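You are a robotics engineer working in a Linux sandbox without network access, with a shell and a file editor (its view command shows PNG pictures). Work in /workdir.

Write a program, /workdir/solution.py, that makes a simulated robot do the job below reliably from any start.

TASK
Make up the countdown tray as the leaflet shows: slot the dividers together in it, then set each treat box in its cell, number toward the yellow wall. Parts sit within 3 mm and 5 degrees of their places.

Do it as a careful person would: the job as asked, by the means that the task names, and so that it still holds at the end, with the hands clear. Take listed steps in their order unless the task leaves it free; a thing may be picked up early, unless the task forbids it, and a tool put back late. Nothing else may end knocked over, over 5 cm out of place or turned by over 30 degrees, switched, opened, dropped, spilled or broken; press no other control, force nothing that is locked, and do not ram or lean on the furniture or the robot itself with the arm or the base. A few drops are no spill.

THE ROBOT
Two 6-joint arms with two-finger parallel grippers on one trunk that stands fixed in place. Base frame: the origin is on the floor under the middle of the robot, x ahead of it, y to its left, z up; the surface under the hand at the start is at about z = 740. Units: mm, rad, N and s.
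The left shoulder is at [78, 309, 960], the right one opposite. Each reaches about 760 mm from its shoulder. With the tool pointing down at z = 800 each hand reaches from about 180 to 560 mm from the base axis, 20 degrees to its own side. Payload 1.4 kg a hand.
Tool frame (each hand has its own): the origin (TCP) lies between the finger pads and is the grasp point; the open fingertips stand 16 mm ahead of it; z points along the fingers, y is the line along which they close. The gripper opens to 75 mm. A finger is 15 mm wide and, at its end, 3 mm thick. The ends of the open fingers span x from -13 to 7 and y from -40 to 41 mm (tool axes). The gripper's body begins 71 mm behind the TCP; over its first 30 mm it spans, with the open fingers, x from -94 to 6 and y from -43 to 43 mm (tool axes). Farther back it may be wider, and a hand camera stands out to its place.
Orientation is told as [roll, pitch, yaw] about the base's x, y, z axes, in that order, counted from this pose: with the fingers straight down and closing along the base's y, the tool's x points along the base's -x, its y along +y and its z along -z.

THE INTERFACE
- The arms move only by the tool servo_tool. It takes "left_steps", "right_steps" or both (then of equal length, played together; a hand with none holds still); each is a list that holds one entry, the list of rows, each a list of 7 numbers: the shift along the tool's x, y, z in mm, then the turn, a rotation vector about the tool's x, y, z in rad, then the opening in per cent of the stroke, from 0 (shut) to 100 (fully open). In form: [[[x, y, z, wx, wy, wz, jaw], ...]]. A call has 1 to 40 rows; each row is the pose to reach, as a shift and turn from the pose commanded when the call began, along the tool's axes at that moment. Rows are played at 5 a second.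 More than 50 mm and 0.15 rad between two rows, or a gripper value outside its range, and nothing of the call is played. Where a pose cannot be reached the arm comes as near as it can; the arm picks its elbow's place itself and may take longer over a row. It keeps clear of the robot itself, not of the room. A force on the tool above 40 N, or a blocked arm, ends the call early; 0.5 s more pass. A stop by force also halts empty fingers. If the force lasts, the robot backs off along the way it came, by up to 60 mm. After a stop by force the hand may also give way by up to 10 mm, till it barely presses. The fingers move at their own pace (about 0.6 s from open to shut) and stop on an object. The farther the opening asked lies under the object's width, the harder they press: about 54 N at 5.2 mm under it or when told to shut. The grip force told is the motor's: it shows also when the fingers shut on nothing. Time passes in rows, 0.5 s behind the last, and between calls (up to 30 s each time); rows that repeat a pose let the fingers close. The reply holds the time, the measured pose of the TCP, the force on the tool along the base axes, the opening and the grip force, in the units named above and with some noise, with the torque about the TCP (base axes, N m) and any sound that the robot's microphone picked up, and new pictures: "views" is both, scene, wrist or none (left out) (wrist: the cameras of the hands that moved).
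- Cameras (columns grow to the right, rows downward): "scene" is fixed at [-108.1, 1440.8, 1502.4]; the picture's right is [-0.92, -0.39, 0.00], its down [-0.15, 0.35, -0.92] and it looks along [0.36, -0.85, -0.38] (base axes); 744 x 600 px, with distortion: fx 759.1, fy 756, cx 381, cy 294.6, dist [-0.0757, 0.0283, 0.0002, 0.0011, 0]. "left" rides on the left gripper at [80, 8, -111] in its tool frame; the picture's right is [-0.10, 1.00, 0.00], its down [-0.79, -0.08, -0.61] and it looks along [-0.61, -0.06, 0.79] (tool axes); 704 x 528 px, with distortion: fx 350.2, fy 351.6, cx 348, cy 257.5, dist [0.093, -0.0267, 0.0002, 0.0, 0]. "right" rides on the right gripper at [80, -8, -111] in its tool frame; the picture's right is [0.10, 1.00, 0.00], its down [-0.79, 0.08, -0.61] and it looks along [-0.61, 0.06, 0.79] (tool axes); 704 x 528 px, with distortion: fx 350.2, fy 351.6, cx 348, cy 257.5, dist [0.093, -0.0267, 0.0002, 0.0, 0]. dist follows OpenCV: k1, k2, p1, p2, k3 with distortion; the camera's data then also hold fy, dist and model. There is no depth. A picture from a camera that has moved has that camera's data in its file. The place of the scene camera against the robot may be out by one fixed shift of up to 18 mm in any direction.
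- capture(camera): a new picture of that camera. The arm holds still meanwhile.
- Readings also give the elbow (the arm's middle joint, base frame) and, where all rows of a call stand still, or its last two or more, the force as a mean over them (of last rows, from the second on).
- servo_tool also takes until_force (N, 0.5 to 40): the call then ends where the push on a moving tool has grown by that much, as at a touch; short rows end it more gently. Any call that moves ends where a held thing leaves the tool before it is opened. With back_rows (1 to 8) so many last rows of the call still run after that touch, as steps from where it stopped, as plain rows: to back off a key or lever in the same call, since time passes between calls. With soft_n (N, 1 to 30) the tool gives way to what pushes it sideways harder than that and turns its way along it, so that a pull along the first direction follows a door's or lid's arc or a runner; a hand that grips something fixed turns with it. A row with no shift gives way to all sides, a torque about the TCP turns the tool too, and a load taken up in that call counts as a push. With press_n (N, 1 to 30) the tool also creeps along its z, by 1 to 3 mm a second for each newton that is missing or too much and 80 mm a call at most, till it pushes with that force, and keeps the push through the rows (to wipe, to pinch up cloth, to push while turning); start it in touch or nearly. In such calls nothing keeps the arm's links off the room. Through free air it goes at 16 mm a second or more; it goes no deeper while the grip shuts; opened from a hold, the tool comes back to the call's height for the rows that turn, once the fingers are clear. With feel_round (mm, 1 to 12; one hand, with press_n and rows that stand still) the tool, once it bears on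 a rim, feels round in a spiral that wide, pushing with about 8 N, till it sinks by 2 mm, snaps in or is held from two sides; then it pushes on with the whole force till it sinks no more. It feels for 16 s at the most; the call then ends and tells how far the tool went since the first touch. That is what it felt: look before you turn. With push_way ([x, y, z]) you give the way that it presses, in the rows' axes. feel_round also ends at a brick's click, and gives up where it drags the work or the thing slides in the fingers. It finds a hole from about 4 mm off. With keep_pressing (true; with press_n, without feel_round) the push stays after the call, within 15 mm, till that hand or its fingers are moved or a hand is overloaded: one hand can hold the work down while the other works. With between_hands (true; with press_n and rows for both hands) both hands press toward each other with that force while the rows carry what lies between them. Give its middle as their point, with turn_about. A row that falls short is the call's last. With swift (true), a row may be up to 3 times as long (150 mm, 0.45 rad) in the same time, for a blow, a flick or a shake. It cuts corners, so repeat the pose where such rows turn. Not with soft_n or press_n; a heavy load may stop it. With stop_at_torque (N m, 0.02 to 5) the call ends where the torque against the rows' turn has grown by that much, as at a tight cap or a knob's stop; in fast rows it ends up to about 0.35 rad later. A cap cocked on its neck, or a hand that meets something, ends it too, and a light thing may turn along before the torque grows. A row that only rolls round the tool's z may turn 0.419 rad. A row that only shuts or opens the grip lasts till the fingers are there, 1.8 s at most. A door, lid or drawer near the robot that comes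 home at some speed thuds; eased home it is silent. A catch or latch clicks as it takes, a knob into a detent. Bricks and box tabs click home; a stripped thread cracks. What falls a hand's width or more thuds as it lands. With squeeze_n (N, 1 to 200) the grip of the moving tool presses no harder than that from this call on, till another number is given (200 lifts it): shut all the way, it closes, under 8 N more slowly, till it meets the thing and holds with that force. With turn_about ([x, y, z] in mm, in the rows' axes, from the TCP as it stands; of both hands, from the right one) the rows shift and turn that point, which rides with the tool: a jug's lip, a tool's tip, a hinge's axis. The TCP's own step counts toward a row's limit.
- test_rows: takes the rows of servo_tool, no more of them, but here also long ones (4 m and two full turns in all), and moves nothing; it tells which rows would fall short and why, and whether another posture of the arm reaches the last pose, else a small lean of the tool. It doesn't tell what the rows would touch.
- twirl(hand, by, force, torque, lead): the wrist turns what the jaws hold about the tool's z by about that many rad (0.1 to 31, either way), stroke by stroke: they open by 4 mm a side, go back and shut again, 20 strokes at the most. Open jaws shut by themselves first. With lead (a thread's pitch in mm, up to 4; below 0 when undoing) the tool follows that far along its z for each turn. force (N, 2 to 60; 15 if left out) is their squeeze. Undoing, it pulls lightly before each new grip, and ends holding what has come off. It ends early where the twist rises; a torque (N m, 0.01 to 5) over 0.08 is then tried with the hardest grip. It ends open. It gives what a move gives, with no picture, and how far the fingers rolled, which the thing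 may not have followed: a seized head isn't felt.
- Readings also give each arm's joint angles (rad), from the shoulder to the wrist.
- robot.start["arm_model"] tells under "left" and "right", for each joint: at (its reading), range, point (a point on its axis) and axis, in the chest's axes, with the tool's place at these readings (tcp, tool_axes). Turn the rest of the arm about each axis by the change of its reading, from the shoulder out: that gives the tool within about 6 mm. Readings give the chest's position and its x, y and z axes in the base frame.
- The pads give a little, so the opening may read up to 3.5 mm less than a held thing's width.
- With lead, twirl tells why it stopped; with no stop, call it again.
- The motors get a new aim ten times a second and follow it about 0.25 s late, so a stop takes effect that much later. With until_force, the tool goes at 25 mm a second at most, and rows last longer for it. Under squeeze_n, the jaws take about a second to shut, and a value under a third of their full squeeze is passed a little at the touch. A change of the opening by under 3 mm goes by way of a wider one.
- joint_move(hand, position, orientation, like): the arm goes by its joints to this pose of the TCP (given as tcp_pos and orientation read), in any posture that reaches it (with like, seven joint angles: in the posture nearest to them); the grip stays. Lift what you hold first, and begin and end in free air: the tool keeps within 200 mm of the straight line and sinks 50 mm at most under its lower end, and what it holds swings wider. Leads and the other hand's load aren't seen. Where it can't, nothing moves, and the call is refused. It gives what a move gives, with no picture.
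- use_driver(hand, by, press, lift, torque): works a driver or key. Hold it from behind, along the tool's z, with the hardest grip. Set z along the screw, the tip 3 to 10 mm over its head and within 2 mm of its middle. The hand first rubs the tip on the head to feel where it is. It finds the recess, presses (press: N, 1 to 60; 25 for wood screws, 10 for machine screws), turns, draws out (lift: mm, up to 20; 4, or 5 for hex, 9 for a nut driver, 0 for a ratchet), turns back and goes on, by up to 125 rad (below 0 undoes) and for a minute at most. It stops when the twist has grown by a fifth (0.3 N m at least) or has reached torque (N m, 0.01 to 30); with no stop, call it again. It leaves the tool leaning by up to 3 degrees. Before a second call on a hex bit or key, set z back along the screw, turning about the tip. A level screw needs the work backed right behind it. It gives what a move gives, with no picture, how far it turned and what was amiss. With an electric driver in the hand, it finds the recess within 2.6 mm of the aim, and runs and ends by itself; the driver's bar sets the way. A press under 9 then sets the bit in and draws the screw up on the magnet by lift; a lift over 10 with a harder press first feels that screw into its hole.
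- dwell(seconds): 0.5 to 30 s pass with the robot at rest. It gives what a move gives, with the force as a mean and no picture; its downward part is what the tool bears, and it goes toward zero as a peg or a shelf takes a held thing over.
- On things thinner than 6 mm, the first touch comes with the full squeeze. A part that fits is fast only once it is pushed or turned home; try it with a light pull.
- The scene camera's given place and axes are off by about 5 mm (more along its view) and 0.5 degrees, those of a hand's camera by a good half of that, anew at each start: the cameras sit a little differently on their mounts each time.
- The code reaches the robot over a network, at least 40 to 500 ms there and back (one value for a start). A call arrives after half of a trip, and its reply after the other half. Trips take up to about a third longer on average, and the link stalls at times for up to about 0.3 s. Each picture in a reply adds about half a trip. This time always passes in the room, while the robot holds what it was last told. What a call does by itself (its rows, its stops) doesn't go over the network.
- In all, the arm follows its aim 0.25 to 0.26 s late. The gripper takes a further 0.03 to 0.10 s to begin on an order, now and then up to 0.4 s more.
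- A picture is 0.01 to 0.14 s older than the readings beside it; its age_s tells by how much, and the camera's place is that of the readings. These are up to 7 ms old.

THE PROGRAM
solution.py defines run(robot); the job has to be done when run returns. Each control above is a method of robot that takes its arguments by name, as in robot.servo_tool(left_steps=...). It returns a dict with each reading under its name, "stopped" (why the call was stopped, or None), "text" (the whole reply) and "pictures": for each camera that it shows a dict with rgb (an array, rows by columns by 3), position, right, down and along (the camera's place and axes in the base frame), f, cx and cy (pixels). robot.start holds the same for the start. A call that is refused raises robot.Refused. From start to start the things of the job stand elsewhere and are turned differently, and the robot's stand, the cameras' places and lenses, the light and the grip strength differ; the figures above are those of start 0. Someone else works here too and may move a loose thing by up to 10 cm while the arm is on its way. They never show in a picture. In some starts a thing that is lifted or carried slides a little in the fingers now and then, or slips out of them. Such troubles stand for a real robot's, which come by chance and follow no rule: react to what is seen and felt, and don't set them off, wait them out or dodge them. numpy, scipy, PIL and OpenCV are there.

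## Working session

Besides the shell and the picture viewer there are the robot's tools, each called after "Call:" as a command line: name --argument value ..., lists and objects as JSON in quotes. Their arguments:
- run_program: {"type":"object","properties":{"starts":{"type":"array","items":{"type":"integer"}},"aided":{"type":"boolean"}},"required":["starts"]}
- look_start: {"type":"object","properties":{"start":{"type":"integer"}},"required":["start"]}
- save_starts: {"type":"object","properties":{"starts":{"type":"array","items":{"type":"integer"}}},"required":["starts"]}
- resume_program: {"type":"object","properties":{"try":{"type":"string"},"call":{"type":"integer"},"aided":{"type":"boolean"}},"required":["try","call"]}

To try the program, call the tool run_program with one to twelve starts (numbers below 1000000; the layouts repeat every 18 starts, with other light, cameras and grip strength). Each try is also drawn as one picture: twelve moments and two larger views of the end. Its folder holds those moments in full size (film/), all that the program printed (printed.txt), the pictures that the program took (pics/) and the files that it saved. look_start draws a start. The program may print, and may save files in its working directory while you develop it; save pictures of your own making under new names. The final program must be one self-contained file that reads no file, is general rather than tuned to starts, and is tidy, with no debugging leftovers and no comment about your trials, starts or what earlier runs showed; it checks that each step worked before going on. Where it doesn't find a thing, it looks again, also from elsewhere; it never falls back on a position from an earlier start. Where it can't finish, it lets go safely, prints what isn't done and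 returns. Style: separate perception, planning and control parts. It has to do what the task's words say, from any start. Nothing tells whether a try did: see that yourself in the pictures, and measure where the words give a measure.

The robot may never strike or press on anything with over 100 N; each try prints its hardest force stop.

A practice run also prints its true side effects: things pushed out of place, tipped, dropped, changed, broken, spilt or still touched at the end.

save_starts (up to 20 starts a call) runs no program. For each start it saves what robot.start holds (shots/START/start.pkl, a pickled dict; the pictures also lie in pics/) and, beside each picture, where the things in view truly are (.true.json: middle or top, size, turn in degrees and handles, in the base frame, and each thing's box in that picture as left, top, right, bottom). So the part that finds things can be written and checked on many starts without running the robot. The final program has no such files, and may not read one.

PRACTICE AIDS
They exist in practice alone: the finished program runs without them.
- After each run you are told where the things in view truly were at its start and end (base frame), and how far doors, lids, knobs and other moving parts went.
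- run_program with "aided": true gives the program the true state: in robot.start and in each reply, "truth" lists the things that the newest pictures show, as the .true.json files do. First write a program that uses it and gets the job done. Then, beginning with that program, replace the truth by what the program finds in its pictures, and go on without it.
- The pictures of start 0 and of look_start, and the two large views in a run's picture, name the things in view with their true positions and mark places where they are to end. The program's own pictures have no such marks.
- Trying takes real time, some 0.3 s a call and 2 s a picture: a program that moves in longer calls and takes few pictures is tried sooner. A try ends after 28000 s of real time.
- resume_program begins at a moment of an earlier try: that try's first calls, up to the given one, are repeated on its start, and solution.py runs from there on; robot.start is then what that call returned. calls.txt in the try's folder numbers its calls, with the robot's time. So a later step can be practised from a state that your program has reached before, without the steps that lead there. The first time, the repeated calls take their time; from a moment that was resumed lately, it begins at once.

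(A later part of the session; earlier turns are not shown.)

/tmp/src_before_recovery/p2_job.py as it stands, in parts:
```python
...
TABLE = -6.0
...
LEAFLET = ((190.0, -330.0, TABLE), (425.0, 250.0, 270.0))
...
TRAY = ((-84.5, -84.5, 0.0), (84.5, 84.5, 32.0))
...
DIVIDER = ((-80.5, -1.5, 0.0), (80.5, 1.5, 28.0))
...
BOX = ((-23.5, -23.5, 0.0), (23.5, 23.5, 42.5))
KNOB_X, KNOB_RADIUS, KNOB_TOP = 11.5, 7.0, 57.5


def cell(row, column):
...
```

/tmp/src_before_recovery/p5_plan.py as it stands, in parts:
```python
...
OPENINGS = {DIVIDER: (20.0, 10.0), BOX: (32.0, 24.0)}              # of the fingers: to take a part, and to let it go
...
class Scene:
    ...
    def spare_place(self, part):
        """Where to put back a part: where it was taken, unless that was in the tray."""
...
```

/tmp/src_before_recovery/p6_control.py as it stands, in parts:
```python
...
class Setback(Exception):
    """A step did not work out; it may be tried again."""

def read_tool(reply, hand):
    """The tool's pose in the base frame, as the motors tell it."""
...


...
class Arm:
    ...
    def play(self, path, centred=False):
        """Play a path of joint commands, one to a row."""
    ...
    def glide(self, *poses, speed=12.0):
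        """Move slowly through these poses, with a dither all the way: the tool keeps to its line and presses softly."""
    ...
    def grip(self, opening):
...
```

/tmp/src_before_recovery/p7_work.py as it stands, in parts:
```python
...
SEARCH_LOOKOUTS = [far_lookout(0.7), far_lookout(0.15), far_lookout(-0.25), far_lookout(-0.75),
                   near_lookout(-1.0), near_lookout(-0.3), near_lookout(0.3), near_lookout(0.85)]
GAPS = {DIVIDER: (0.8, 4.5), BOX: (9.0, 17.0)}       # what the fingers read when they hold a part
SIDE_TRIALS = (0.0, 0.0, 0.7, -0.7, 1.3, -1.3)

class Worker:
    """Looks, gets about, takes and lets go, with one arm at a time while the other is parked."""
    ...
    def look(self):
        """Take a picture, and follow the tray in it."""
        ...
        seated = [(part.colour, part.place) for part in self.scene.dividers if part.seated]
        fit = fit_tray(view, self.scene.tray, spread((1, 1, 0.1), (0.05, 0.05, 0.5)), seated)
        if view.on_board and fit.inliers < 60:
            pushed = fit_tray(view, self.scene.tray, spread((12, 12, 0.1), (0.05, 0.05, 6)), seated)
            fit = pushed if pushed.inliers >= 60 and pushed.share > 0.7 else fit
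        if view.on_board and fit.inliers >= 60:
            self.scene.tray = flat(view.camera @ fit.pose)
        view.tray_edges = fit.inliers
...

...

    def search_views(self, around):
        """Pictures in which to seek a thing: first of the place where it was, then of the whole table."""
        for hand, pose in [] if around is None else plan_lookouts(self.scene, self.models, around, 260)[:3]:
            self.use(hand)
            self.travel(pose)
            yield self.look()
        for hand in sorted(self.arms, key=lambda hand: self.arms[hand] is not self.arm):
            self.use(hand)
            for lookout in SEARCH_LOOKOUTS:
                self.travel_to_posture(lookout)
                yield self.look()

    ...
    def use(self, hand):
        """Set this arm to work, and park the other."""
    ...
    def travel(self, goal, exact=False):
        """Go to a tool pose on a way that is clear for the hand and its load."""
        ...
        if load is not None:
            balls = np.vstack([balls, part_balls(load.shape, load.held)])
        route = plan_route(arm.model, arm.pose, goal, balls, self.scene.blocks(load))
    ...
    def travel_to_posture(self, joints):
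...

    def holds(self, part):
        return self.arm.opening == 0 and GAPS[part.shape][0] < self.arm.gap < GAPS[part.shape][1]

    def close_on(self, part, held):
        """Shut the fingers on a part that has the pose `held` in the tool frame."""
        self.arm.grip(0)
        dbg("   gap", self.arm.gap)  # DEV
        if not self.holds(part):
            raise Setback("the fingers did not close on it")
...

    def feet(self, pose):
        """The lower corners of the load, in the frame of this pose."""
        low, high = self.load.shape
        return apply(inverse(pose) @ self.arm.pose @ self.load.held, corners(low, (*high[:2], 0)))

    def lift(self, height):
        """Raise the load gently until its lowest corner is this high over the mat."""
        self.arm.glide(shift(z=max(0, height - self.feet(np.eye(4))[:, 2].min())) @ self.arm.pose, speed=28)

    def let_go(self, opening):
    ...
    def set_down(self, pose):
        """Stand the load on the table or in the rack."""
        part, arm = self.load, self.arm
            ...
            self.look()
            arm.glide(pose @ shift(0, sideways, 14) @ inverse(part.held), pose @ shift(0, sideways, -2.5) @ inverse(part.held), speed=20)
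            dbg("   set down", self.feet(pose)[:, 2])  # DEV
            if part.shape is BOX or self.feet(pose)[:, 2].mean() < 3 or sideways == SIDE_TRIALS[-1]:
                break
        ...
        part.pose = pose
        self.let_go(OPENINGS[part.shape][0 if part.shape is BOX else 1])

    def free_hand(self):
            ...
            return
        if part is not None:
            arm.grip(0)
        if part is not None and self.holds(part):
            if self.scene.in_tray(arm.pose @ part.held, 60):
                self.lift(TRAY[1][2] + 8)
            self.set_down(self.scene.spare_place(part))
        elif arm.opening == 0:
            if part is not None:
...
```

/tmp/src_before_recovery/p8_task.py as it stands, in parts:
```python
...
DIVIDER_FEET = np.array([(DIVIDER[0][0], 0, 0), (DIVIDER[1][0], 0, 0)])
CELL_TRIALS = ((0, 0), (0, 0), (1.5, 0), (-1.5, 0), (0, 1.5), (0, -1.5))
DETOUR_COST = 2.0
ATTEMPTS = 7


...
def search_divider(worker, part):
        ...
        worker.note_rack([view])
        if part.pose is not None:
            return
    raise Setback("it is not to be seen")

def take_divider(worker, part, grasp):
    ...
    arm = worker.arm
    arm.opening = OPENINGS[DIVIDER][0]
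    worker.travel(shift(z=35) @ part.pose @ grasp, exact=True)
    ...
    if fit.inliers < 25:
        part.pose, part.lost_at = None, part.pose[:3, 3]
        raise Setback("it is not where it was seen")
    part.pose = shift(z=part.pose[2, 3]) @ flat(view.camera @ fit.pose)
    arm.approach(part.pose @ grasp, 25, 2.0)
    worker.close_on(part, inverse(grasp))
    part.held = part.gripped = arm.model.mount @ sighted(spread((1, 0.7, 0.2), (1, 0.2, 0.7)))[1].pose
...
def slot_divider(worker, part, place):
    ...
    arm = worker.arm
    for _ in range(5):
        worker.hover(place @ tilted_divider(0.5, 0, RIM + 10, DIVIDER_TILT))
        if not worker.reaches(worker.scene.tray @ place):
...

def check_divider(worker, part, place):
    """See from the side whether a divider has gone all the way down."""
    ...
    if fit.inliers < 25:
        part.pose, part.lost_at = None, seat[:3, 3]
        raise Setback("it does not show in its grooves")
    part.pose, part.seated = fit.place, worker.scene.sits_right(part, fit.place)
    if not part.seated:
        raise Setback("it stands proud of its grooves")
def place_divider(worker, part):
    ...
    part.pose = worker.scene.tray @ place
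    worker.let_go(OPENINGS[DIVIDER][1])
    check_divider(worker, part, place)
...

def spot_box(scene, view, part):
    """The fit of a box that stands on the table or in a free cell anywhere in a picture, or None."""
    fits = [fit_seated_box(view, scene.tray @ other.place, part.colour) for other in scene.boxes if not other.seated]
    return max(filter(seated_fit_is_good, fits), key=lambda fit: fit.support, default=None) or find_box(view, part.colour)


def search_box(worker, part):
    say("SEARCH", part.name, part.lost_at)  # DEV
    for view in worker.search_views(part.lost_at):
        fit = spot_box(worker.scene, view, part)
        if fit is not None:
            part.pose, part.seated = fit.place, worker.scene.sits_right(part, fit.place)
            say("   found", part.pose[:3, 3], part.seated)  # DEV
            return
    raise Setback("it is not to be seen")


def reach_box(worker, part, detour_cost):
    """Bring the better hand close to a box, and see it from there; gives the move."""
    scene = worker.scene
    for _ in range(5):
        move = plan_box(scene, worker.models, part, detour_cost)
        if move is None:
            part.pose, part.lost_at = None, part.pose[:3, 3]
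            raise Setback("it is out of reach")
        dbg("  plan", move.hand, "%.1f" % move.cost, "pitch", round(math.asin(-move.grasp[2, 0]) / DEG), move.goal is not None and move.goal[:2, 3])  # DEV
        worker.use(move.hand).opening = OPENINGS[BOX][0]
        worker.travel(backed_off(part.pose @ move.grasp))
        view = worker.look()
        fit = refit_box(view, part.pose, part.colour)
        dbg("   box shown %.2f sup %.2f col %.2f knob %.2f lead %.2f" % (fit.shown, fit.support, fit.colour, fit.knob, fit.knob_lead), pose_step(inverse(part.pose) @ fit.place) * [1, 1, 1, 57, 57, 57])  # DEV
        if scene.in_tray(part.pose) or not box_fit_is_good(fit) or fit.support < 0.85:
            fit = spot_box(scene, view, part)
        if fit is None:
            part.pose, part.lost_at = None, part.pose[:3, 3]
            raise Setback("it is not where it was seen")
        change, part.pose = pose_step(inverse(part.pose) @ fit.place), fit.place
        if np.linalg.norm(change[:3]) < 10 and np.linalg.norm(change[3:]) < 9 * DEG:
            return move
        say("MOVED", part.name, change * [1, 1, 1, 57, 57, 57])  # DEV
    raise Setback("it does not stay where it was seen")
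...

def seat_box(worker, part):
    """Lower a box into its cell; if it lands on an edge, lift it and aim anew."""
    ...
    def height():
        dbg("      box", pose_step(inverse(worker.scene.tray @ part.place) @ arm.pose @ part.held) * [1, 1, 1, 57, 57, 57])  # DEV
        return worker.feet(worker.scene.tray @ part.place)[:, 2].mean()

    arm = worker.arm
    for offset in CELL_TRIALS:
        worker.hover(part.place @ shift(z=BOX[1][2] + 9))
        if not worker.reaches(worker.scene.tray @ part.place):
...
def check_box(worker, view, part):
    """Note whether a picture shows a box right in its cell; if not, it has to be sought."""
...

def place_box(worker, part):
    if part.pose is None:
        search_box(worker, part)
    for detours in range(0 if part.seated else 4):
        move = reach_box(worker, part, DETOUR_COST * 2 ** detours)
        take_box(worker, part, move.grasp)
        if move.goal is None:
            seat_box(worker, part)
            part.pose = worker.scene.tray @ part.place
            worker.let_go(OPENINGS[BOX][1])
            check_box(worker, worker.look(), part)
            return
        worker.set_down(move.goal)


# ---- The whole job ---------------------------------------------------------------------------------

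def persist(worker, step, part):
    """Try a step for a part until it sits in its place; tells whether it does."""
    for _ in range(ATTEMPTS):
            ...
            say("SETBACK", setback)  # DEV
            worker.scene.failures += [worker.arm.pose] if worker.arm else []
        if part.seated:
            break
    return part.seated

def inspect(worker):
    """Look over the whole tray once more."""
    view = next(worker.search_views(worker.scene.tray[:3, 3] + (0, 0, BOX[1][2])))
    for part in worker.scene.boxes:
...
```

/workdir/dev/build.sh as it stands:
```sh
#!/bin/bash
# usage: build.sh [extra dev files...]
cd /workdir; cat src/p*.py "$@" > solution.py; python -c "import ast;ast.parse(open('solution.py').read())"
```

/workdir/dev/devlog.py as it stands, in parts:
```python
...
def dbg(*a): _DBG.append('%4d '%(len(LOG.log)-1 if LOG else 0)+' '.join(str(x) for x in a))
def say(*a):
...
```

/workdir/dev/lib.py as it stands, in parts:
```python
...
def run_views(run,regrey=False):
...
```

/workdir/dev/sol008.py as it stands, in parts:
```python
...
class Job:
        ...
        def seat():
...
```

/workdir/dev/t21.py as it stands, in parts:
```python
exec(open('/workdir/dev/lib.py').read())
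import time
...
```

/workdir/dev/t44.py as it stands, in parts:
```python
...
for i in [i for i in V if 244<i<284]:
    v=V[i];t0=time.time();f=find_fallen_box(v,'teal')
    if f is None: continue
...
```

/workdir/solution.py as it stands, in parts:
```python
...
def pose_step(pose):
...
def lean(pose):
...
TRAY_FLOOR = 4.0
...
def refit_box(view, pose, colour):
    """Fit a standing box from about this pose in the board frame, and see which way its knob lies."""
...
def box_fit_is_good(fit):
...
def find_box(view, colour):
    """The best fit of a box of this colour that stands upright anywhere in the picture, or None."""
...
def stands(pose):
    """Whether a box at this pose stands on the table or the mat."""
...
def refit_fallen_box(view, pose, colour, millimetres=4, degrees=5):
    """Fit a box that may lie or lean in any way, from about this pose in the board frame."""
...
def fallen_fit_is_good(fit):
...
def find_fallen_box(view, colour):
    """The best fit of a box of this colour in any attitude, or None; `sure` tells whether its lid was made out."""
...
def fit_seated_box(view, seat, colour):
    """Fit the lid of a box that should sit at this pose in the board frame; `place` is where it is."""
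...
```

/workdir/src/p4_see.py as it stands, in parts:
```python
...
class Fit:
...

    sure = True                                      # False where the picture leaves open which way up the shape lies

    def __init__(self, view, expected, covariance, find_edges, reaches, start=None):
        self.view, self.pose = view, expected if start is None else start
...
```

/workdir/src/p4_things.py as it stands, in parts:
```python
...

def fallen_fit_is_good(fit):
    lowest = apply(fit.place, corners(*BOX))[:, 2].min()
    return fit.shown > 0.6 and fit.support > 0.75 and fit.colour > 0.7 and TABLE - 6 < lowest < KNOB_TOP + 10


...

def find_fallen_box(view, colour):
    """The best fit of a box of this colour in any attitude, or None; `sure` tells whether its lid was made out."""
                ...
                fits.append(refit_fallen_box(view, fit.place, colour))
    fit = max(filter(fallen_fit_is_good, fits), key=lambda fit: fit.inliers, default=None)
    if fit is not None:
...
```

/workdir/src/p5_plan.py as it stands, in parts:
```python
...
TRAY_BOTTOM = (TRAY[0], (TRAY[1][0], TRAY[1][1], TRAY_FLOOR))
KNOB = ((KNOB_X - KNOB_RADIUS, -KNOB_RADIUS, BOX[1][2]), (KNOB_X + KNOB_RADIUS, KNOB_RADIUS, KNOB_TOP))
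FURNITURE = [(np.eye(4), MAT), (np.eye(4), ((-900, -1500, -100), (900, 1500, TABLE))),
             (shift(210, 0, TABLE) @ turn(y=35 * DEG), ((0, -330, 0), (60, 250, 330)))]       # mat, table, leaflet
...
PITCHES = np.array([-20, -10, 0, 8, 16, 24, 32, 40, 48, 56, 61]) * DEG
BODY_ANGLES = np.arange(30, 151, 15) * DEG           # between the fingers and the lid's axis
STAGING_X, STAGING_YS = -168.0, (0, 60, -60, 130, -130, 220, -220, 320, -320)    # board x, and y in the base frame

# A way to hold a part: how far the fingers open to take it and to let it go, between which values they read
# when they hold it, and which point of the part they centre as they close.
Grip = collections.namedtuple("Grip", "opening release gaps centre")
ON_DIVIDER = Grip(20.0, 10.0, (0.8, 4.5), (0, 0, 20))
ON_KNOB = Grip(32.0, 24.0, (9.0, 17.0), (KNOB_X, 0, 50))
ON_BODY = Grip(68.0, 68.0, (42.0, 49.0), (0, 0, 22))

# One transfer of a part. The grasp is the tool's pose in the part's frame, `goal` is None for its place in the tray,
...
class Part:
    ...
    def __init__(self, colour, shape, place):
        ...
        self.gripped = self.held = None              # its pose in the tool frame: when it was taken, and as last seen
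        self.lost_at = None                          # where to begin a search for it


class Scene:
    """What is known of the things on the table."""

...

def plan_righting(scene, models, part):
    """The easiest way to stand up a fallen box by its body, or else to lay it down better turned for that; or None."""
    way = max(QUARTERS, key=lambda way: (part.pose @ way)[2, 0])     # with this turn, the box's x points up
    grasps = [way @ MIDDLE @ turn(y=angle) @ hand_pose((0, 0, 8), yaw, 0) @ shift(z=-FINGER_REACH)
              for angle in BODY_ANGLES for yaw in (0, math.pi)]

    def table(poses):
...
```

```bash
cd /workdir && cat > dev/ed.py <<'E'
def edit(p,*pairs):
    s=open('/workdir/src/'+p).read()
    for a,b in pairs:
        assert s.count(a)==1,(p,a,s.count(a));s=s.replace(a,b)
    open('/workdir/src/'+p,'w').write(s)
E
python - <<'E'
exec(open('/workdir/dev/ed.py').read())
edit('p5_plan.py',
('''# A way to hold a part: how far the fingers open to take it and to let it go, between which values they read
# when they hold it, and which point of the part they centre as they close.
Grip = collections.namedtuple("Grip", "opening release gaps centre")
ON_DIVIDER = Grip(20.0, 10.0, (0.8, 4.5), (0, 0, 20))
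ON_KNOB = Grip(32.0, 24.0, (9.0, 17.0), (KNOB_X, 0, 50))
ON_BODY = Grip(68.0, 68.0, (42.0, 49.0), (0, 0, 22))
''','''# A way to hold a part: how far the fingers open to take it and to let it go, and what they read when they hold it.
Grip = collections.namedtuple("Grip", "opening release gaps")
ON_DIVIDER, ON_KNOB, ON_BODY = Grip(20.0, 10.0, (0.8, 4.5)), Grip(32.0, 24.0, (9.0, 17.0)), Grip(OPEN, OPEN, (39.0, 60.0))
'''),
('''BODY_ANGLES = np.arange(30, 151, 15) * DEG           # between the fingers and the lid's axis
''',''),
('''def plan_righting(''','''def body_grasps(way):
    """Grasps on a lying box whose x points up after the quarter turn `way`: across its sides, or from knob to bottom."""
    grasps = []
    for angle, yaw in itertools.product(np.arange(-60, 61, 15) * DEG, (0, math.pi)):
        grasps += [way @ MIDDLE @ turn(y=90 * DEG + angle) @ hand_pose((0, 0, 8), yaw, 0),
                   shift(KNOB_X, 0, KNOB_TOP / 2) @ way @ turn(z=angle) @ turn(y=90 * DEG) @ hand_pose((0, 0, -7), yaw + 90 * DEG, 0)]
    return [grasp @ shift(z=-FINGER_REACH) for grasp in grasps]


def plan_righting('''),
('''    way = max(QUARTERS, key=lambda way: (part.pose @ way)[2, 0])     # with this turn, the box's x points up
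    grasps = [way @ MIDDLE @ turn(y=angle) @ hand_pose((0, 0, 8), yaw, 0) @ shift(z=-FINGER_REACH)
              for angle in BODY_ANGLES for yaw in (0, math.pi)]
''','''    way = max(QUARTERS, key=lambda way: (part.pose @ way)[2, 0])
    grasps = body_grasps(way)
'''))
edit('p7_work.py',
('''GAPS = {DIVIDER: (0.8, 4.5), BOX: (9.0, 17.0)}       # what the fingers read when they hold a part
''',''),
('''        fit = fit_tray(view, self.scene.tray, spread((1, 1, 0.1), (0.05, 0.05, 0.5)), seated)
        if view.on_board and fit.inliers < 60:
            pushed = fit_tray(view, self.scene.tray, spread((12, 12, 0.1), (0.05, 0.05, 6)), seated)
            fit = pushed if pushed.inliers >= 60 and pushed.share > 0.7 else fit
        if view.on_board and fit.inliers >= 60:
''','''        fit = follow_tray(view, self.scene.tray, seated)
        if view.on_board and fit.inliers >= 60:
            if np.linalg.norm((view.camera @ fit.pose - self.scene.tray)[:2, 3]) > 3: say("TRAY JUMP", (view.camera @ fit.pose)[:2, 3], fit.inliers)  # DEV
'''),
('''    def search_views(self, around):
        """Pictures in which to seek a thing: first of the place where it was, then of the whole table."""
        for hand, pose in [] if around is None else plan_lookouts(self.scene, self.models, around, 260)[:3]:
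            self.use(hand)
            self.travel(pose)
            yield self.look()
        for hand in sorted(self.arms, key=lambda hand: self.arms[hand] is not self.arm):
            self.use(hand)
            for lookout in SEARCH_LOOKOUTS:
                self.travel_to_posture(lookout)
''','''    def close_views(self, point, distance, axis=(0, 0, 0)):
        """Pictures of a point from up to three sides."""
        for hand, pose in plan_lookouts(self.scene, self.models, point, distance, axis)[:3]:
            self.use(hand)
            self.travel(pose)
            yield self.look()

    def search_views(self, around):
        """Pictures in which to seek a thing: first of the place where it was, then of the whole table."""
        if around is not None:
            yield from self.close_views(around, 260)
        for hand in sorted(self.arms, key=lambda hand: self.arms[hand] is not self.arm):
            for lookout in SEARCH_LOOKOUTS:
                self.use(hand)
                self.travel_to_posture(lookout)
'''),
("part_balls(load.shape, load.held)","part_balls(load)"),
('''    def holds(self, part):
        return self.arm.opening == 0 and GAPS[part.shape][0] < self.arm.gap < GAPS[part.shape][1]

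    def close_on(self, part, held):
        """Shut the fingers on a part that has the pose `held` in the tool frame."""
        self.arm.grip(0)
''','''    def holds(self, part):
        return self.arm.opening == 0 and part.grip.gaps[0] < self.arm.gap < part.grip.gaps[1]

    def close_on(self, part, grip, held):
        """Shut the fingers on a part that has the pose `held` in the tool frame."""
        part.grip = grip
        self.arm.grip(0)
'''),
('''        """The lower corners of the load, in the frame of this pose."""
        low, high = self.load.shape
        return apply(inverse(pose) @ self.arm.pose @ self.load.held, corners(low, (*high[:2], 0)))

    def lift(self, height):
        """Raise the load gently until its lowest corner is this high over the mat."""
        self.arm.glide(shift(z=max(0, height - self.feet(np.eye(4))[:, 2].min())) @ self.arm.pose, speed=28)
''','''        """The middle of the load's underside, in the frame of this pose."""
        return (inverse(pose) @ self.arm.pose @ self.load.held)[:3, 3]

    def lift(self, height):
        """Raise the load gently until its lowest corner is this high over the mat."""
        lowest = apply(self.arm.pose, part_balls(self.load)[:, :3])[:, 2].min()
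        self.arm.glide(shift(z=max(0, height - lowest)) @ self.arm.pose, speed=28)
'''.replace('        """The middle','        """The middle')),
('    def feet(self, pose):','    def foot(self, pose):'),
('''        """Stand the load on the table or in the rack."""''','''        """Set the load on the table or in the rack."""'''),
('''            arm.glide(pose @ shift(0, sideways, 14) @ inverse(part.held), pose @ shift(0, sideways, -2.5) @ inverse(part.held), speed=20)
            dbg("   set down", self.feet(pose)[:, 2])  # DEV
            if part.shape is BOX or self.feet(pose)[:, 2].mean() < 3 or''','''            arm.glide(*(shift(0, sideways, height) @ pose @ inverse(part.held) for height in (14, -2.5)), speed=20)
            dbg("   set down", self.foot(pose))  # DEV
            if part.shape is BOX or self.foot(pose)[2] < 3 or'''),
("self.let_go(OPENINGS[part.shape][0 if part.shape is BOX else 1])","self.let_go(part.grip.opening if part.shape is BOX else part.grip.release)"),
('''            self.set_down(self.scene.spare_place(part))
        elif arm.opening == 0:''','''            for pose in self.scene.spare_places(part):
                with contextlib.suppress(Setback):
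                    self.set_down(pose)
                if self.load is None or not self.holds(part):
                    break
            else:
                raise Setback(f"there is no place to put down the {part.name}")
        if arm.opening == 0:'''),
('''            if part is not None:
                part.pose, part.lost_at = None, (arm.pose @ part.held)[:3, 3] * (1, 1, 0)
            self.let_go(OPENINGS[BOX][1])''','''            if part is not None:
                part.lose((arm.pose @ part.held)[:3, 3] * (1, 1, 0))
            self.let_go(min(arm.gap + ON_KNOB.release, OPEN))'''))
edit('p5_plan.py',('''where to begin a search for it
''','''where to begin a search for it

    def lose(self, around):
        self.pose, self.lost_at = None, around
'''))
edit('p6_control.py',('''def read_tool(''','''class Missing(Setback):
    """A part does not show anywhere on the table."""


def read_tool('''))
E
(python dev/t49.py 1 & python dev/t49.py 2; wait) 2>&1 | grep -c UP;(python dev/t49.py 3 & python dev/t49.py 4; wait) 2>&1 | grep -v " UP"
```

```text
26
```

```bash
cd /workdir && python - <<'E'
exec(open('/workdir/dev/ed.py').read())
edit('p8_task.py',
('''        if part.pose is not None:
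            return
    raise Setback("it is not to be seen")''','''        if part.pose is not None:
            return
    raise Missing("it is not to be seen")'''),
("arm.opening = OPENINGS[DIVIDER][0]","arm.opening = ON_DIVIDER.opening"),
('''        part.pose, part.lost_at = None, part.pose[:3, 3]
        raise Setback("it is not where it was seen")
    part.pose = shift(z=''','''        part.lose(part.pose[:3, 3])
        raise Setback("it is not where it was seen")
    part.pose = shift(z='''),
("worker.close_on(part, inverse(grasp))","worker.close_on(part, ON_DIVIDER, inverse(grasp))"),
('''    for _ in range(5):
        worker.hover(place @''','''    for misses in range(5):
        if misses == MISSES_BEFORE_DOUBT:
            worker.seek_tray()
        worker.hover(place @'''),
("        part.pose, part.lost_at = None, seat[:3, 3]\n        raise Setback(\"it does not show","        part.lose(seat[:3, 3])\n        raise Setback(\"it does not show"),
("worker.let_go(OPENINGS[DIVIDER][1])","worker.let_go(ON_DIVIDER.release)"),
('''DETOUR_COST = 2.0
''','''MISSES_BEFORE_DOUBT = 2                              # then the tray is sought anew from above
DETOUR_COST = 2.0
'''),
('''    for offset in CELL_TRIALS:
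''','''    for misses, offset in enumerate(CELL_TRIALS):
        if misses == MISSES_BEFORE_DOUBT:
            worker.seek_tray()
'''),
("CELL_TRIALS = ((0, 0), (0, 0), (1.5, 0), (-1.5, 0), (0, 1.5), (0, -1.5))","CELL_TRIALS = ((0, 0), (0, 0), (0, 0), (-2, 0), (2, 0), (0, 2), (0, -2))"),
("return worker.feet(worker.scene.tray @ part.place)[:, 2].mean()","return worker.foot(worker.scene.tray @ part.place)[2]"),
("    part.pose, part.lost_at = None, seat[:3, 3]\n\n\ndef place_box","    part.lose(seat[:3, 3])\n\n\ndef place_box"),
('''            worker.scene.failures += [worker.arm.pose] if worker.arm else []
''','''            worker.scene.failures += [worker.arm.pose] if worker.arm else []
            if isinstance(setback, Missing):
                break
'''),
("next(worker.search_views(worker.scene.tray[:3, 3] + (0, 0, BOX[1][2])))","next(worker.search_views(apply(worker.scene.tray, (0, 0, BOX[1][2]))))"))
s=open('src/p8_task.py').read()
a,b=s.index('def spot_box('),s.index('def seat_box(')
s=s[:a]+'''def spot_box(scene, view, part):
    """The fit of a box anywhere in a picture, or None: it may sit in a free cell, stand on the table, or have fallen over."""
    in_cells = [fit_seated_box(view, scene.tray @ other.place, part.colour) for other in scene.boxes if not other.seated]
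    return (max((fit for fit in in_cells if seated_fit_is_good(fit) and fit.knob > 0.1), key=lambda fit: fit.support, default=None)
            or find_box(view, part.colour) or find_fallen_box(view, part.colour))


def study_box(worker, part, pose):
    """Look at the ends of a box that seems to lie at this pose, till it is plain which is its lid; gives a fit or None."""
    say("STUDY", pose[:3, 3], pose[:3, 2])  # DEV
    fit, part.pose = None, pose
    for view in worker.close_views((pose @ MIDDLE)[:3, 3], 210, pose[:3, 2]):
        fit = spot_box(worker.scene, view, part) or fit
        if fit is not None and fit.sure:
            break
    part.pose = None
    return fit


def search_box(worker, part):
    say("SEARCH", part.name, part.lost_at)  # DEV
    for view in worker.search_views(part.lost_at):
        fit = spot_box(worker.scene, view, part)
        if fit is not None and not fit.sure:
            fit = study_box(worker, part, fit.place)
        if fit is not None:
            part.pose, part.seated = fit.place, worker.scene.sits_right(part, fit.place)
            say("   found", part.pose[:3, 3], part.pose[:3, 2], fit.sure, part.seated)  # DEV
            return
    raise Missing("it is not to be seen")


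def sight_box(scene, view, part):
    """Fit a box in a picture from close by; if it is not as it was seen before, seek it in the whole picture."""
    if stands(part.pose) and not scene.in_tray(part.pose):
        fit = refit_box(view, part.pose, part.colour)
        dbg("   box shown %.2f sup %.2f col %.2f knob %.2f lead %.2f" % (fit.shown, fit.support, fit.colour, fit.knob, fit.knob_lead), pose_step(inverse(part.pose) @ fit.place) * [1, 1, 1, 57, 57, 57])  # DEV
        if box_fit_is_good(fit) and fit.support > 0.85:
            return fit
    elif not stands(part.pose):
        fit = refit_fallen_box(view, part.pose, part.colour)
        dbg("   fallen shown %.2f sup %.2f col %.2f" % (fit.shown, fit.support, fit.colour), pose_step(inverse(part.pose) @ fit.place) * [1, 1, 1, 57, 57, 57])  # DEV
        if fallen_fit_is_good(fit):
            return fit
    fit = spot_box(scene, view, part)
    return fit if fit is not None and fit.sure else None


def reach_box(worker, part, detour_cost):
    """Bring the better hand close to a box, and see it from there; gives the move."""
    scene = worker.scene
    for _ in range(5):
        move = ((lean(part.pose) < STEEP and plan_box(scene, worker.models, part, detour_cost))
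                or (not stands(part.pose) and plan_righting(scene, worker.models, part)))
        if not move:
            part.lose(part.pose[:3, 3])
            raise Setback("it is out of reach")
        (say if move.grip is ON_BODY else dbg)("  plan", move.hand, "%.1f" % move.cost, "pitch", round(math.asin(-move.grasp[2, 0]) / DEG), move.goal is not None and move.goal[:3, 2:].T)  # DEV
        worker.use(move.hand).opening = move.grip.opening
        worker.travel(backed_off(part.pose @ move.grasp))
        fit = sight_box(scene, worker.look(), part)
        if fit is None:
            part.lose(part.pose[:3, 3])
            raise Setback("it is not where it was seen")
        change, part.pose = pose_step(inverse(part.pose) @ fit.place), fit.place
        if np.linalg.norm(change[:3]) < 10 and np.linalg.norm(change[3:]) < 9 * DEG:
            return move
        say("MOVED", part.name, change * [1, 1, 1, 57, 57, 57])  # DEV
    raise Setback("it does not stay where it was seen")


def take_box(worker, part, move):
    arm = worker.arm
    arm.approach(part.pose @ move.grasp, 45)
    held = inverse(arm.pose) @ part.pose
    held[1, 3] -= (held @ move.grasp)[1, 3]          # the closing fingers centre the box
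    worker.close_on(part, move.grip, held)
    if worker.scene.in_tray(part.pose, 40):
        worker.lift(TRAY_FLOOR + BOX[1][2] + 7)


'''+s[b:]
a,b=s.index('def place_box('),s.index('# ---- The whole job')
s=s[:a]+'''def place_box(worker, part):
    """Take a box to its cell; if it has to be stood up or taken anew on the way, set it down on a free place."""
    if part.pose is None:
        search_box(worker, part)
    detour_cost = DETOUR_COST
    for _ in range(0 if part.seated else 6):
        move = reach_box(worker, part, detour_cost)
        take_box(worker, part, move)
        if move.goal is None:
            seat_box(worker, part)
            part.pose = worker.scene.tray @ part.place
            worker.let_go(ON_KNOB.release)
            check_box(worker, worker.look(), part)
            return
        worker.set_down(move.goal)
        detour_cost *= 2 if move.grip is ON_KNOB else 1


'''+s[b:]
s=s.replace("ATTEMPTS = 7\n","STEEP = 55 * DEG                                     # a box that leans more is taken by its body\nATTEMPTS = 7\n")
open('src/p8_task.py','w').write(s)
E
grep -n "OPENINGS\|GAPS\|\.feet(\|spare_place(" src/*.py; bash dev/build.sh dev/devlog.py; python -m pyflakes solution.py 2>&1 | head
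cat > dev/t50.py <<'E'
exec(open('/workdir/dev/lib.py').read())
import time
n=0;t0=time.time()
for run in sys.argv[1:]:
    V=run_views(run);fin={}
    for i,v in V.items():
        if v.caller not in ('survey','search_views','check_divider'): continue
        for p in v.parts[4:]:
            if find_box(v,p['colour']): continue
            f=find_fallen_box(v,p['colour']);n+=1
            if f is None: continue
            known=v.tray@p['place'] if p['seated'] else p['pose'] if p['pose'] is not None else [o for o in V.values() if o.i>18][0].parts[4+v.parts[4:].index(p)]['pose']
            d=None if known is None else np.linalg.norm((f.place@MIDDLE-known@MIDDLE)[:3,3]).round()
            print(run[-2:],i,p['colour'],'off',d,'lean',round(lean(f.place)/DEG),'sure',f.sure,(f.place@MIDDLE)[:3,3].round(),'sup %.2f sh %.2f'%(f.support,f.shown),'seated' if p['seated'] else '')
print(n,time.time()-t0)
E
(python dev/t50.py 013_start95 013_start98 011_start72 & python dev/t50.py 013_start91 013_start105 011_start73; wait) 2>&1 | tail -50
```

```text
python3.13: No module named pyflakes
95 99 white off 477.0 lean 107 sure False [139. -44.  79.] sup 1.04 sh 0.61 
95 291 white off 165.0 lean 99 sure False [160. 119.  73.] sup 1.04 sh 0.61 seated
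95 291 yellow off 5.0 lean 106 sure False [ 4.  4. 30.] sup 0.83 sh 1.00 seated
95 291 black off 6.0 lean 8 sure True [-49. -56.  22.] sup 0.83 sh 1.00 seated
95 291 pink off 4.0 lean 10 sure True [-50.  -2.  27.] sup 0.86 sh 1.00 seated
95 291 teal off 1.0 lean 1 sure True [-51.  54.  25.] sup 0.90 sh 0.67 seated
95 293 white off 339.0 lean 50 sure False [184. 125.  48.] sup 0.79 sh 0.87 
95 293 pink off 9.0 lean 26 sure False [-43.   3.  23.] sup 0.79 sh 0.61 seated
98 14 pink off 7.0 lean 3 sure False [132. 155.  18.] sup 1.03 sh 0.72 
98 77 white off 443.0 lean 59 sure False [107. -56.  78.] sup 0.93 sh 0.76 
98 95 white off 434.0 lean 91 sure False [111. -37.  77.] sup 0.76 sh 1.00 
98 265 white off 437.0 lean 80 sure False [ 52. 435.  67.] sup 0.82 sh 0.74 seated
72 7 white off 528.0 lean 47 sure False [188. -98.  42.] sup 0.79 sh 0.73 
72 9 white off 782.0 lean 178 sure True [-396. -523.   67.] sup 0.77 sh 0.85 
72 37 teal off 3.0 lean 2 sure False [ 110. -506.   16.] sup 1.07 sh 0.61 
72 115 white off 470.0 lean 36 sure False [162. -35.  51.] sup 0.85 sh 0.65 
72 296 pink off 7.0 lean 105 sure False [-52.   4.  33.] sup 0.77 sh 1.00 seated
72 296 teal off 2.0 lean 1 sure True [-49.  59.  27.] sup 0.98 sh 0.61 seated
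241 208.05056166648865
91 5 white off 750.0 lean 39 sure False [ 174. -266.   71.] sup 1.03 sh 0.76 
91 9 white off 672.0 lean 74 sure True [ 215. -167.   30.] sup 0.77 sh 1.00 
91 14 white off 13.0 lean 114 sure False [-70. 439.  28.] sup 0.85 sh 0.64 
91 57 purple off 660.0 lean 147 sure False [-23. 132.  44.] sup 0.78 sh 0.73 
91 76 white off 463.0 lean 28 sure False [163.  44.  47.] sup 0.86 sh 0.92 
91 95 green off 1.0 lean 0 sure False [149. -82.  22.] sup 1.00 sh 0.74 
91 153 black off 0.0 lean 0 sure False [ 147. -212.   22.] sup 1.12 sh 0.62 
91 238 red off 6.0 lean 26 sure False [  6. -56.  27.] sup 0.79 sh 1.00 seated
91 238 yellow off 11.0 lean 14 sure True [10. -4. 23.] sup 0.80 sh 1.00 seated
91 238 pink off 2.0 lean 9 sure True [-51.   0.  26.] sup 0.88 sh 1.00 seated
91 238 teal off 9.0 lean 87 sure False [-48.  57.  20.] sup 0.78 sh 1.00 seated
05 18 white off 319.0 lean 44 sure True [154. 166.  70.] sup 1.13 sh 0.73 
05 57 teal off 4.0 lean 0 sure False [  65. -219.   23.] sup 1.34 sh 0.71 
05 102 white off 321.0 lean 22 sure False [154. -51.  70.] sup 0.91 sh 0.61 
05 248 purple off 3.0 lean 4 sure True [ 4. 52. 26.] sup 0.95 sh 1.00 seated
05 248 black off 18.0 lean 53 sure False [-50. -71.  20.] sup 0.79 sh 1.00 seated
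05 250 green off 16.0 lean 31 sure False [ 69. -60.  23.] sup 0.81 sh 0.76 seated
05 250 yellow off 6.0 lean 72 sure False [ 6. -4. 25.] sup 0.84 sh 1.00 seated
05 250 black off 8.0 lean 119 sure False [-51. -60.  31.] sup 0.87 sh 1.00 seated
05 250 pink off 2.0 lean 1 sure True [-52.  -3.  27.] sup 1.03 sh 0.71 seated
73 5 white off 761.0 lean 38 sure False [ 201. -269.   47.] sup 1.01 sh 0.74 
73 54 white off 208.0 lean 12 sure False [101. 342.  70.] sup 0.86 sh 0.76 
73 73 white off 459.0 lean 62 sure False [167.  51.  48.] sup 0.82 sh 1.00 
73 94 white off 452.0 lean 81 sure False [113.  32.  74.] sup 0.77 sh 0.75 
73 150 black off 7.0 lean 94 sure False [ 142. -210.   27.] sup 0.80 sh 0.61 
73 235 yellow off 7.0 lean 106 sure False [ 3. -4. 31.] sup 0.87 sh 1.00 seated
73 235 black off 4.0 lean 3 sure True [-55. -53.  30.] sup 0.93 sh 0.66 seated
73 235 pink off 2.0 lean 6 sure True [-51.  -1.  27.] sup 0.92 sh 1.00 seated
73 237 purple off 6.0 lean 23 sure False [ 6. 50. 25.] sup 0.83 sh 1.00 seated
259 254.24142789840698
```

```bash
cd /workdir && python - <<'E'
exec(open('/workdir/dev/ed.py').read())
edit('p4_see.py',('''    sure = True                                      # False where the picture leaves open which way up the shape lies

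''',''))
edit('p4_things.py',
('''def fallen_fit_is_good(fit):
    lowest = apply(fit.place, corners(*BOX))[:, 2].min()
    return fit.shown > 0.6 and fit.support > 0.75 and fit.colour > 0.7 and TABLE - 6 < lowest < KNOB_TOP + 10
''','''def fallen_fit_is_good(fit, tray):
    """Whether a fit is good, and puts the box where it can rest: on the table or on the tray, but not in the leaflet."""
    middle, lowest = (fit.place @ MIDDLE)[:3, 3], apply(fit.place, np.vstack([corners(*BOX), corners(*KNOB)]))[:, 2].min()
    over_tray = np.abs(apply(inverse(tray), middle)[:2]).max() < TRAY[1][0]
    in_leaflet = ((middle > LEAFLET[0]) & (middle < LEAFLET[1])).all()
    rests = TABLE - 14 < lowest < (KNOB_TOP + 10 if over_tray else 9) and not in_leaflet
    return rests and fit.shown > 0.6 and fit.support > 0.75 and fit.colour > 0.7
'''),
("def find_fallen_box(view, colour):","def find_fallen_box(view, colour, tray):"),
("max(filter(fallen_fit_is_good, fits), key=lambda fit: fit.inliers, default=None)","max((fit for fit in fits if fallen_fit_is_good(fit, tray)), key=lambda fit: fit.inliers, default=None)"))
edit('p5_plan.py',("KNOB = ((KNOB_X - KNOB_RADIUS, -KNOB_RADIUS, BOX[1][2]), (KNOB_X + KNOB_RADIUS, KNOB_RADIUS, KNOB_TOP))\n",""))
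edit('p2_job.py',("11.5, 7.0, 57.5\n","11.5, 7.0, 57.5\nKNOB = ((KNOB_X - KNOB_RADIUS, -KNOB_RADIUS, BOX[1][2]), (KNOB_X + KNOB_RADIUS, KNOB_RADIUS, KNOB_TOP))\n"))
s=open('src/p8_task.py').read()
a,b=s.index('def spot_box('),s.index('def reach_box(')
s=s[:a]+'''def spot_box(scene, view, part):
    """The fit of a box that sits in a free cell or stands on the table anywhere in a picture, or None."""
    in_cells = [fit_seated_box(view, scene.tray @ other.place, part.colour) for other in scene.boxes if not other.seated]
    in_cells = [fit for fit in in_cells if seated_fit_is_good(fit) and fit.knob > 0.1]
    return max(in_cells, key=lambda fit: fit.support, default=None) or find_box(view, part.colour)


def study_box(worker, part, pose):
    """Look at the ends of a box that seems to have fallen to this pose, till it is plain how it lies; gives a fit or None."""
    say("STUDY", pose[:3, 3], pose[:3, 2])  # DEV
    middles, agreed = [(pose @ MIDDLE)[:3, 3]], None
    for view in worker.close_views(middles[0], 210, pose[:3, 2]):
        upright = spot_box(worker.scene, view, part)
        if upright is not None:
            return upright
        fit = find_fallen_box(view, part.colour, worker.scene.tray)
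        if fit is not None:
            middles.append((fit.place @ MIDDLE)[:3, 3])
            say("   study", middles[-1], fit.place[:3, 2], fit.sure, fit.inliers, fit.rival, np.array(fit.lid))  # DEV
            if np.linalg.norm(middles[:-1] - middles[-1], axis=1).min() < 12:
                agreed = fit
                if fit.sure:
                    break
    return agreed


def search_box(worker, part):
    say("SEARCH", part.name, part.lost_at)  # DEV
    for view in worker.search_views(part.lost_at):
        fit = spot_box(worker.scene, view, part)
        if fit is None:
            fallen = find_fallen_box(view, part.colour, worker.scene.tray)
            fit = fallen and study_box(worker, part, fallen.place)
        if fit is not None:
            part.pose, part.seated = fit.place, worker.scene.sits_right(part, fit.place)
            say("   found", part.pose[:3, 3], part.pose[:3, 2], part.seated)  # DEV
            return
    raise Missing("it is not to be seen")


def sight_box(scene, view, part):
    """Fit a box in a picture from close by; if it is not as it was seen before, seek it in the whole picture."""
    if stands(part.pose):
        fit = refit_box(view, part.pose, part.colour)
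        dbg("   box shown %.2f sup %.2f col %.2f knob %.2f lead %.2f" % (fit.shown, fit.support, fit.colour, fit.knob, fit.knob_lead), pose_step(inverse(part.pose) @ fit.place) * [1, 1, 1, 57, 57, 57])  # DEV
        return fit if box_fit_is_good(fit) and fit.support > 0.85 else spot_box(scene, view, part)
    fit = refit_fallen_box(view, part.pose, part.colour)
    dbg("   fallen shown %.2f sup %.2f col %.2f" % (fit.shown, fit.support, fit.colour), pose_step(inverse(part.pose) @ fit.place) * [1, 1, 1, 57, 57, 57])  # DEV
    return spot_box(scene, view, part) or (fit if fallen_fit_is_good(fit, scene.tray) else None)


'''+s[b:]
open('src/p8_task.py','w').write(s)
E
sed -i "s/find_fallen_box(v,p\['colour'\])/find_fallen_box(v,p['colour'],v.tray)/; s/find_fallen_box(v,'teal')/find_fallen_box(v,'teal',v.tray)/" dev/t50.py dev/t44.py
cat > dev/drops.py <<'E'


# ---- DEV ONLY: let each box fall once, to practise the recovery
_rng=np.random.default_rng();_dropped=set();_hover=Worker.hover
def _hover2(self,place):
    part,arm=self.load,self.arm
    if part.shape is BOX and part.name not in _dropped and part.colour in DROP:
        _dropped.add(part.name);kind=DROP[part.colour];t=self.scene.tray
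        for _ in range(200):
            if kind=='tray': xy=apply(t,np.r_[_rng.uniform(-85,60),_rng.uniform(-85,85),0])[:2]
            else: xy=np.array([_rng.uniform(-170,130),_rng.uniform(-300,300)])
            others=[p.pose[:2,3] for p in self.scene.boxes if p is not part and p.pose is not None]
            if kind!='tray' and (np.abs(xy-t[:2,3]).max()<135 or any(np.linalg.norm(xy-o)<90 for o in others) or (abs(xy[0])<115 and 90<xy[1]<285)): continue
            tip=rotation(_rng.uniform(40,75)*DEG*unit(np.r_[_rng.normal(size=2),0]))@rotation((0,0,_rng.uniform(-2,2))) if kind!='tray' else rotation(_rng.normal(size=3)*[.15,.15,.5])
            pose=frame(tip,np.r_[xy,0])@inverse(MIDDLE);pose=shift(z=(62 if kind=='tray' else 35)-apply(pose,corners(*BOX))[:,2].min())@pose
            tool=pose@inverse(part.held)
            if posture_cost(arm.model,tool)<4 and clearance([tool],hand_balls(arm.hand,40),self.scene.blocks(part))[0]>15: break
        else: return _hover(self,place)
        say('DROP',part.name,xy,pose[:3,2]);self.travel(tool);arm.grip(30);arm.play([arm.command]*3);arm.grip(0)
        raise Setback('dropped on purpose')
    return _hover(self,place)
Worker.hover=_hover2
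DROP=dict(green='mat',white='mat',orange='tray',red='mat',yellow='tray',purple='mat',black='mat',pink='tray',teal='mat')
E
bash dev/build.sh dev/devlog.py dev/drops.py; (python dev/t50.py 013_start95 011_start72 & python dev/t50.py 013_start91  011_start73; wait) 2>&1 | grep -v seated
```

```text
72 7 white off 528.0 lean 47 sure False [188. -98.  42.] sup 0.79 sh 0.73 
72 37 teal off 3.0 lean 2 sure False [ 110. -506.   16.] sup 1.07 sh 0.61 
170 135.85235953330994
91 14 white off 13.0 lean 114 sure False [-70. 439.  28.] sup 0.85 sh 0.64 
91 76 white off 460.0 lean 84 sure False [177.  55.  42.] sup 0.78 sh 1.00 
91 95 green off 1.0 lean 0 sure False [149. -82.  22.] sup 1.00 sh 0.74 
91 153 black off 0.0 lean 0 sure False [ 147. -212.   22.] sup 1.12 sh 0.62 
73 150 black off 7.0 lean 94 sure False [ 142. -210.   27.] sup 0.80 sh 0.61 
173 183.18099546432495
```

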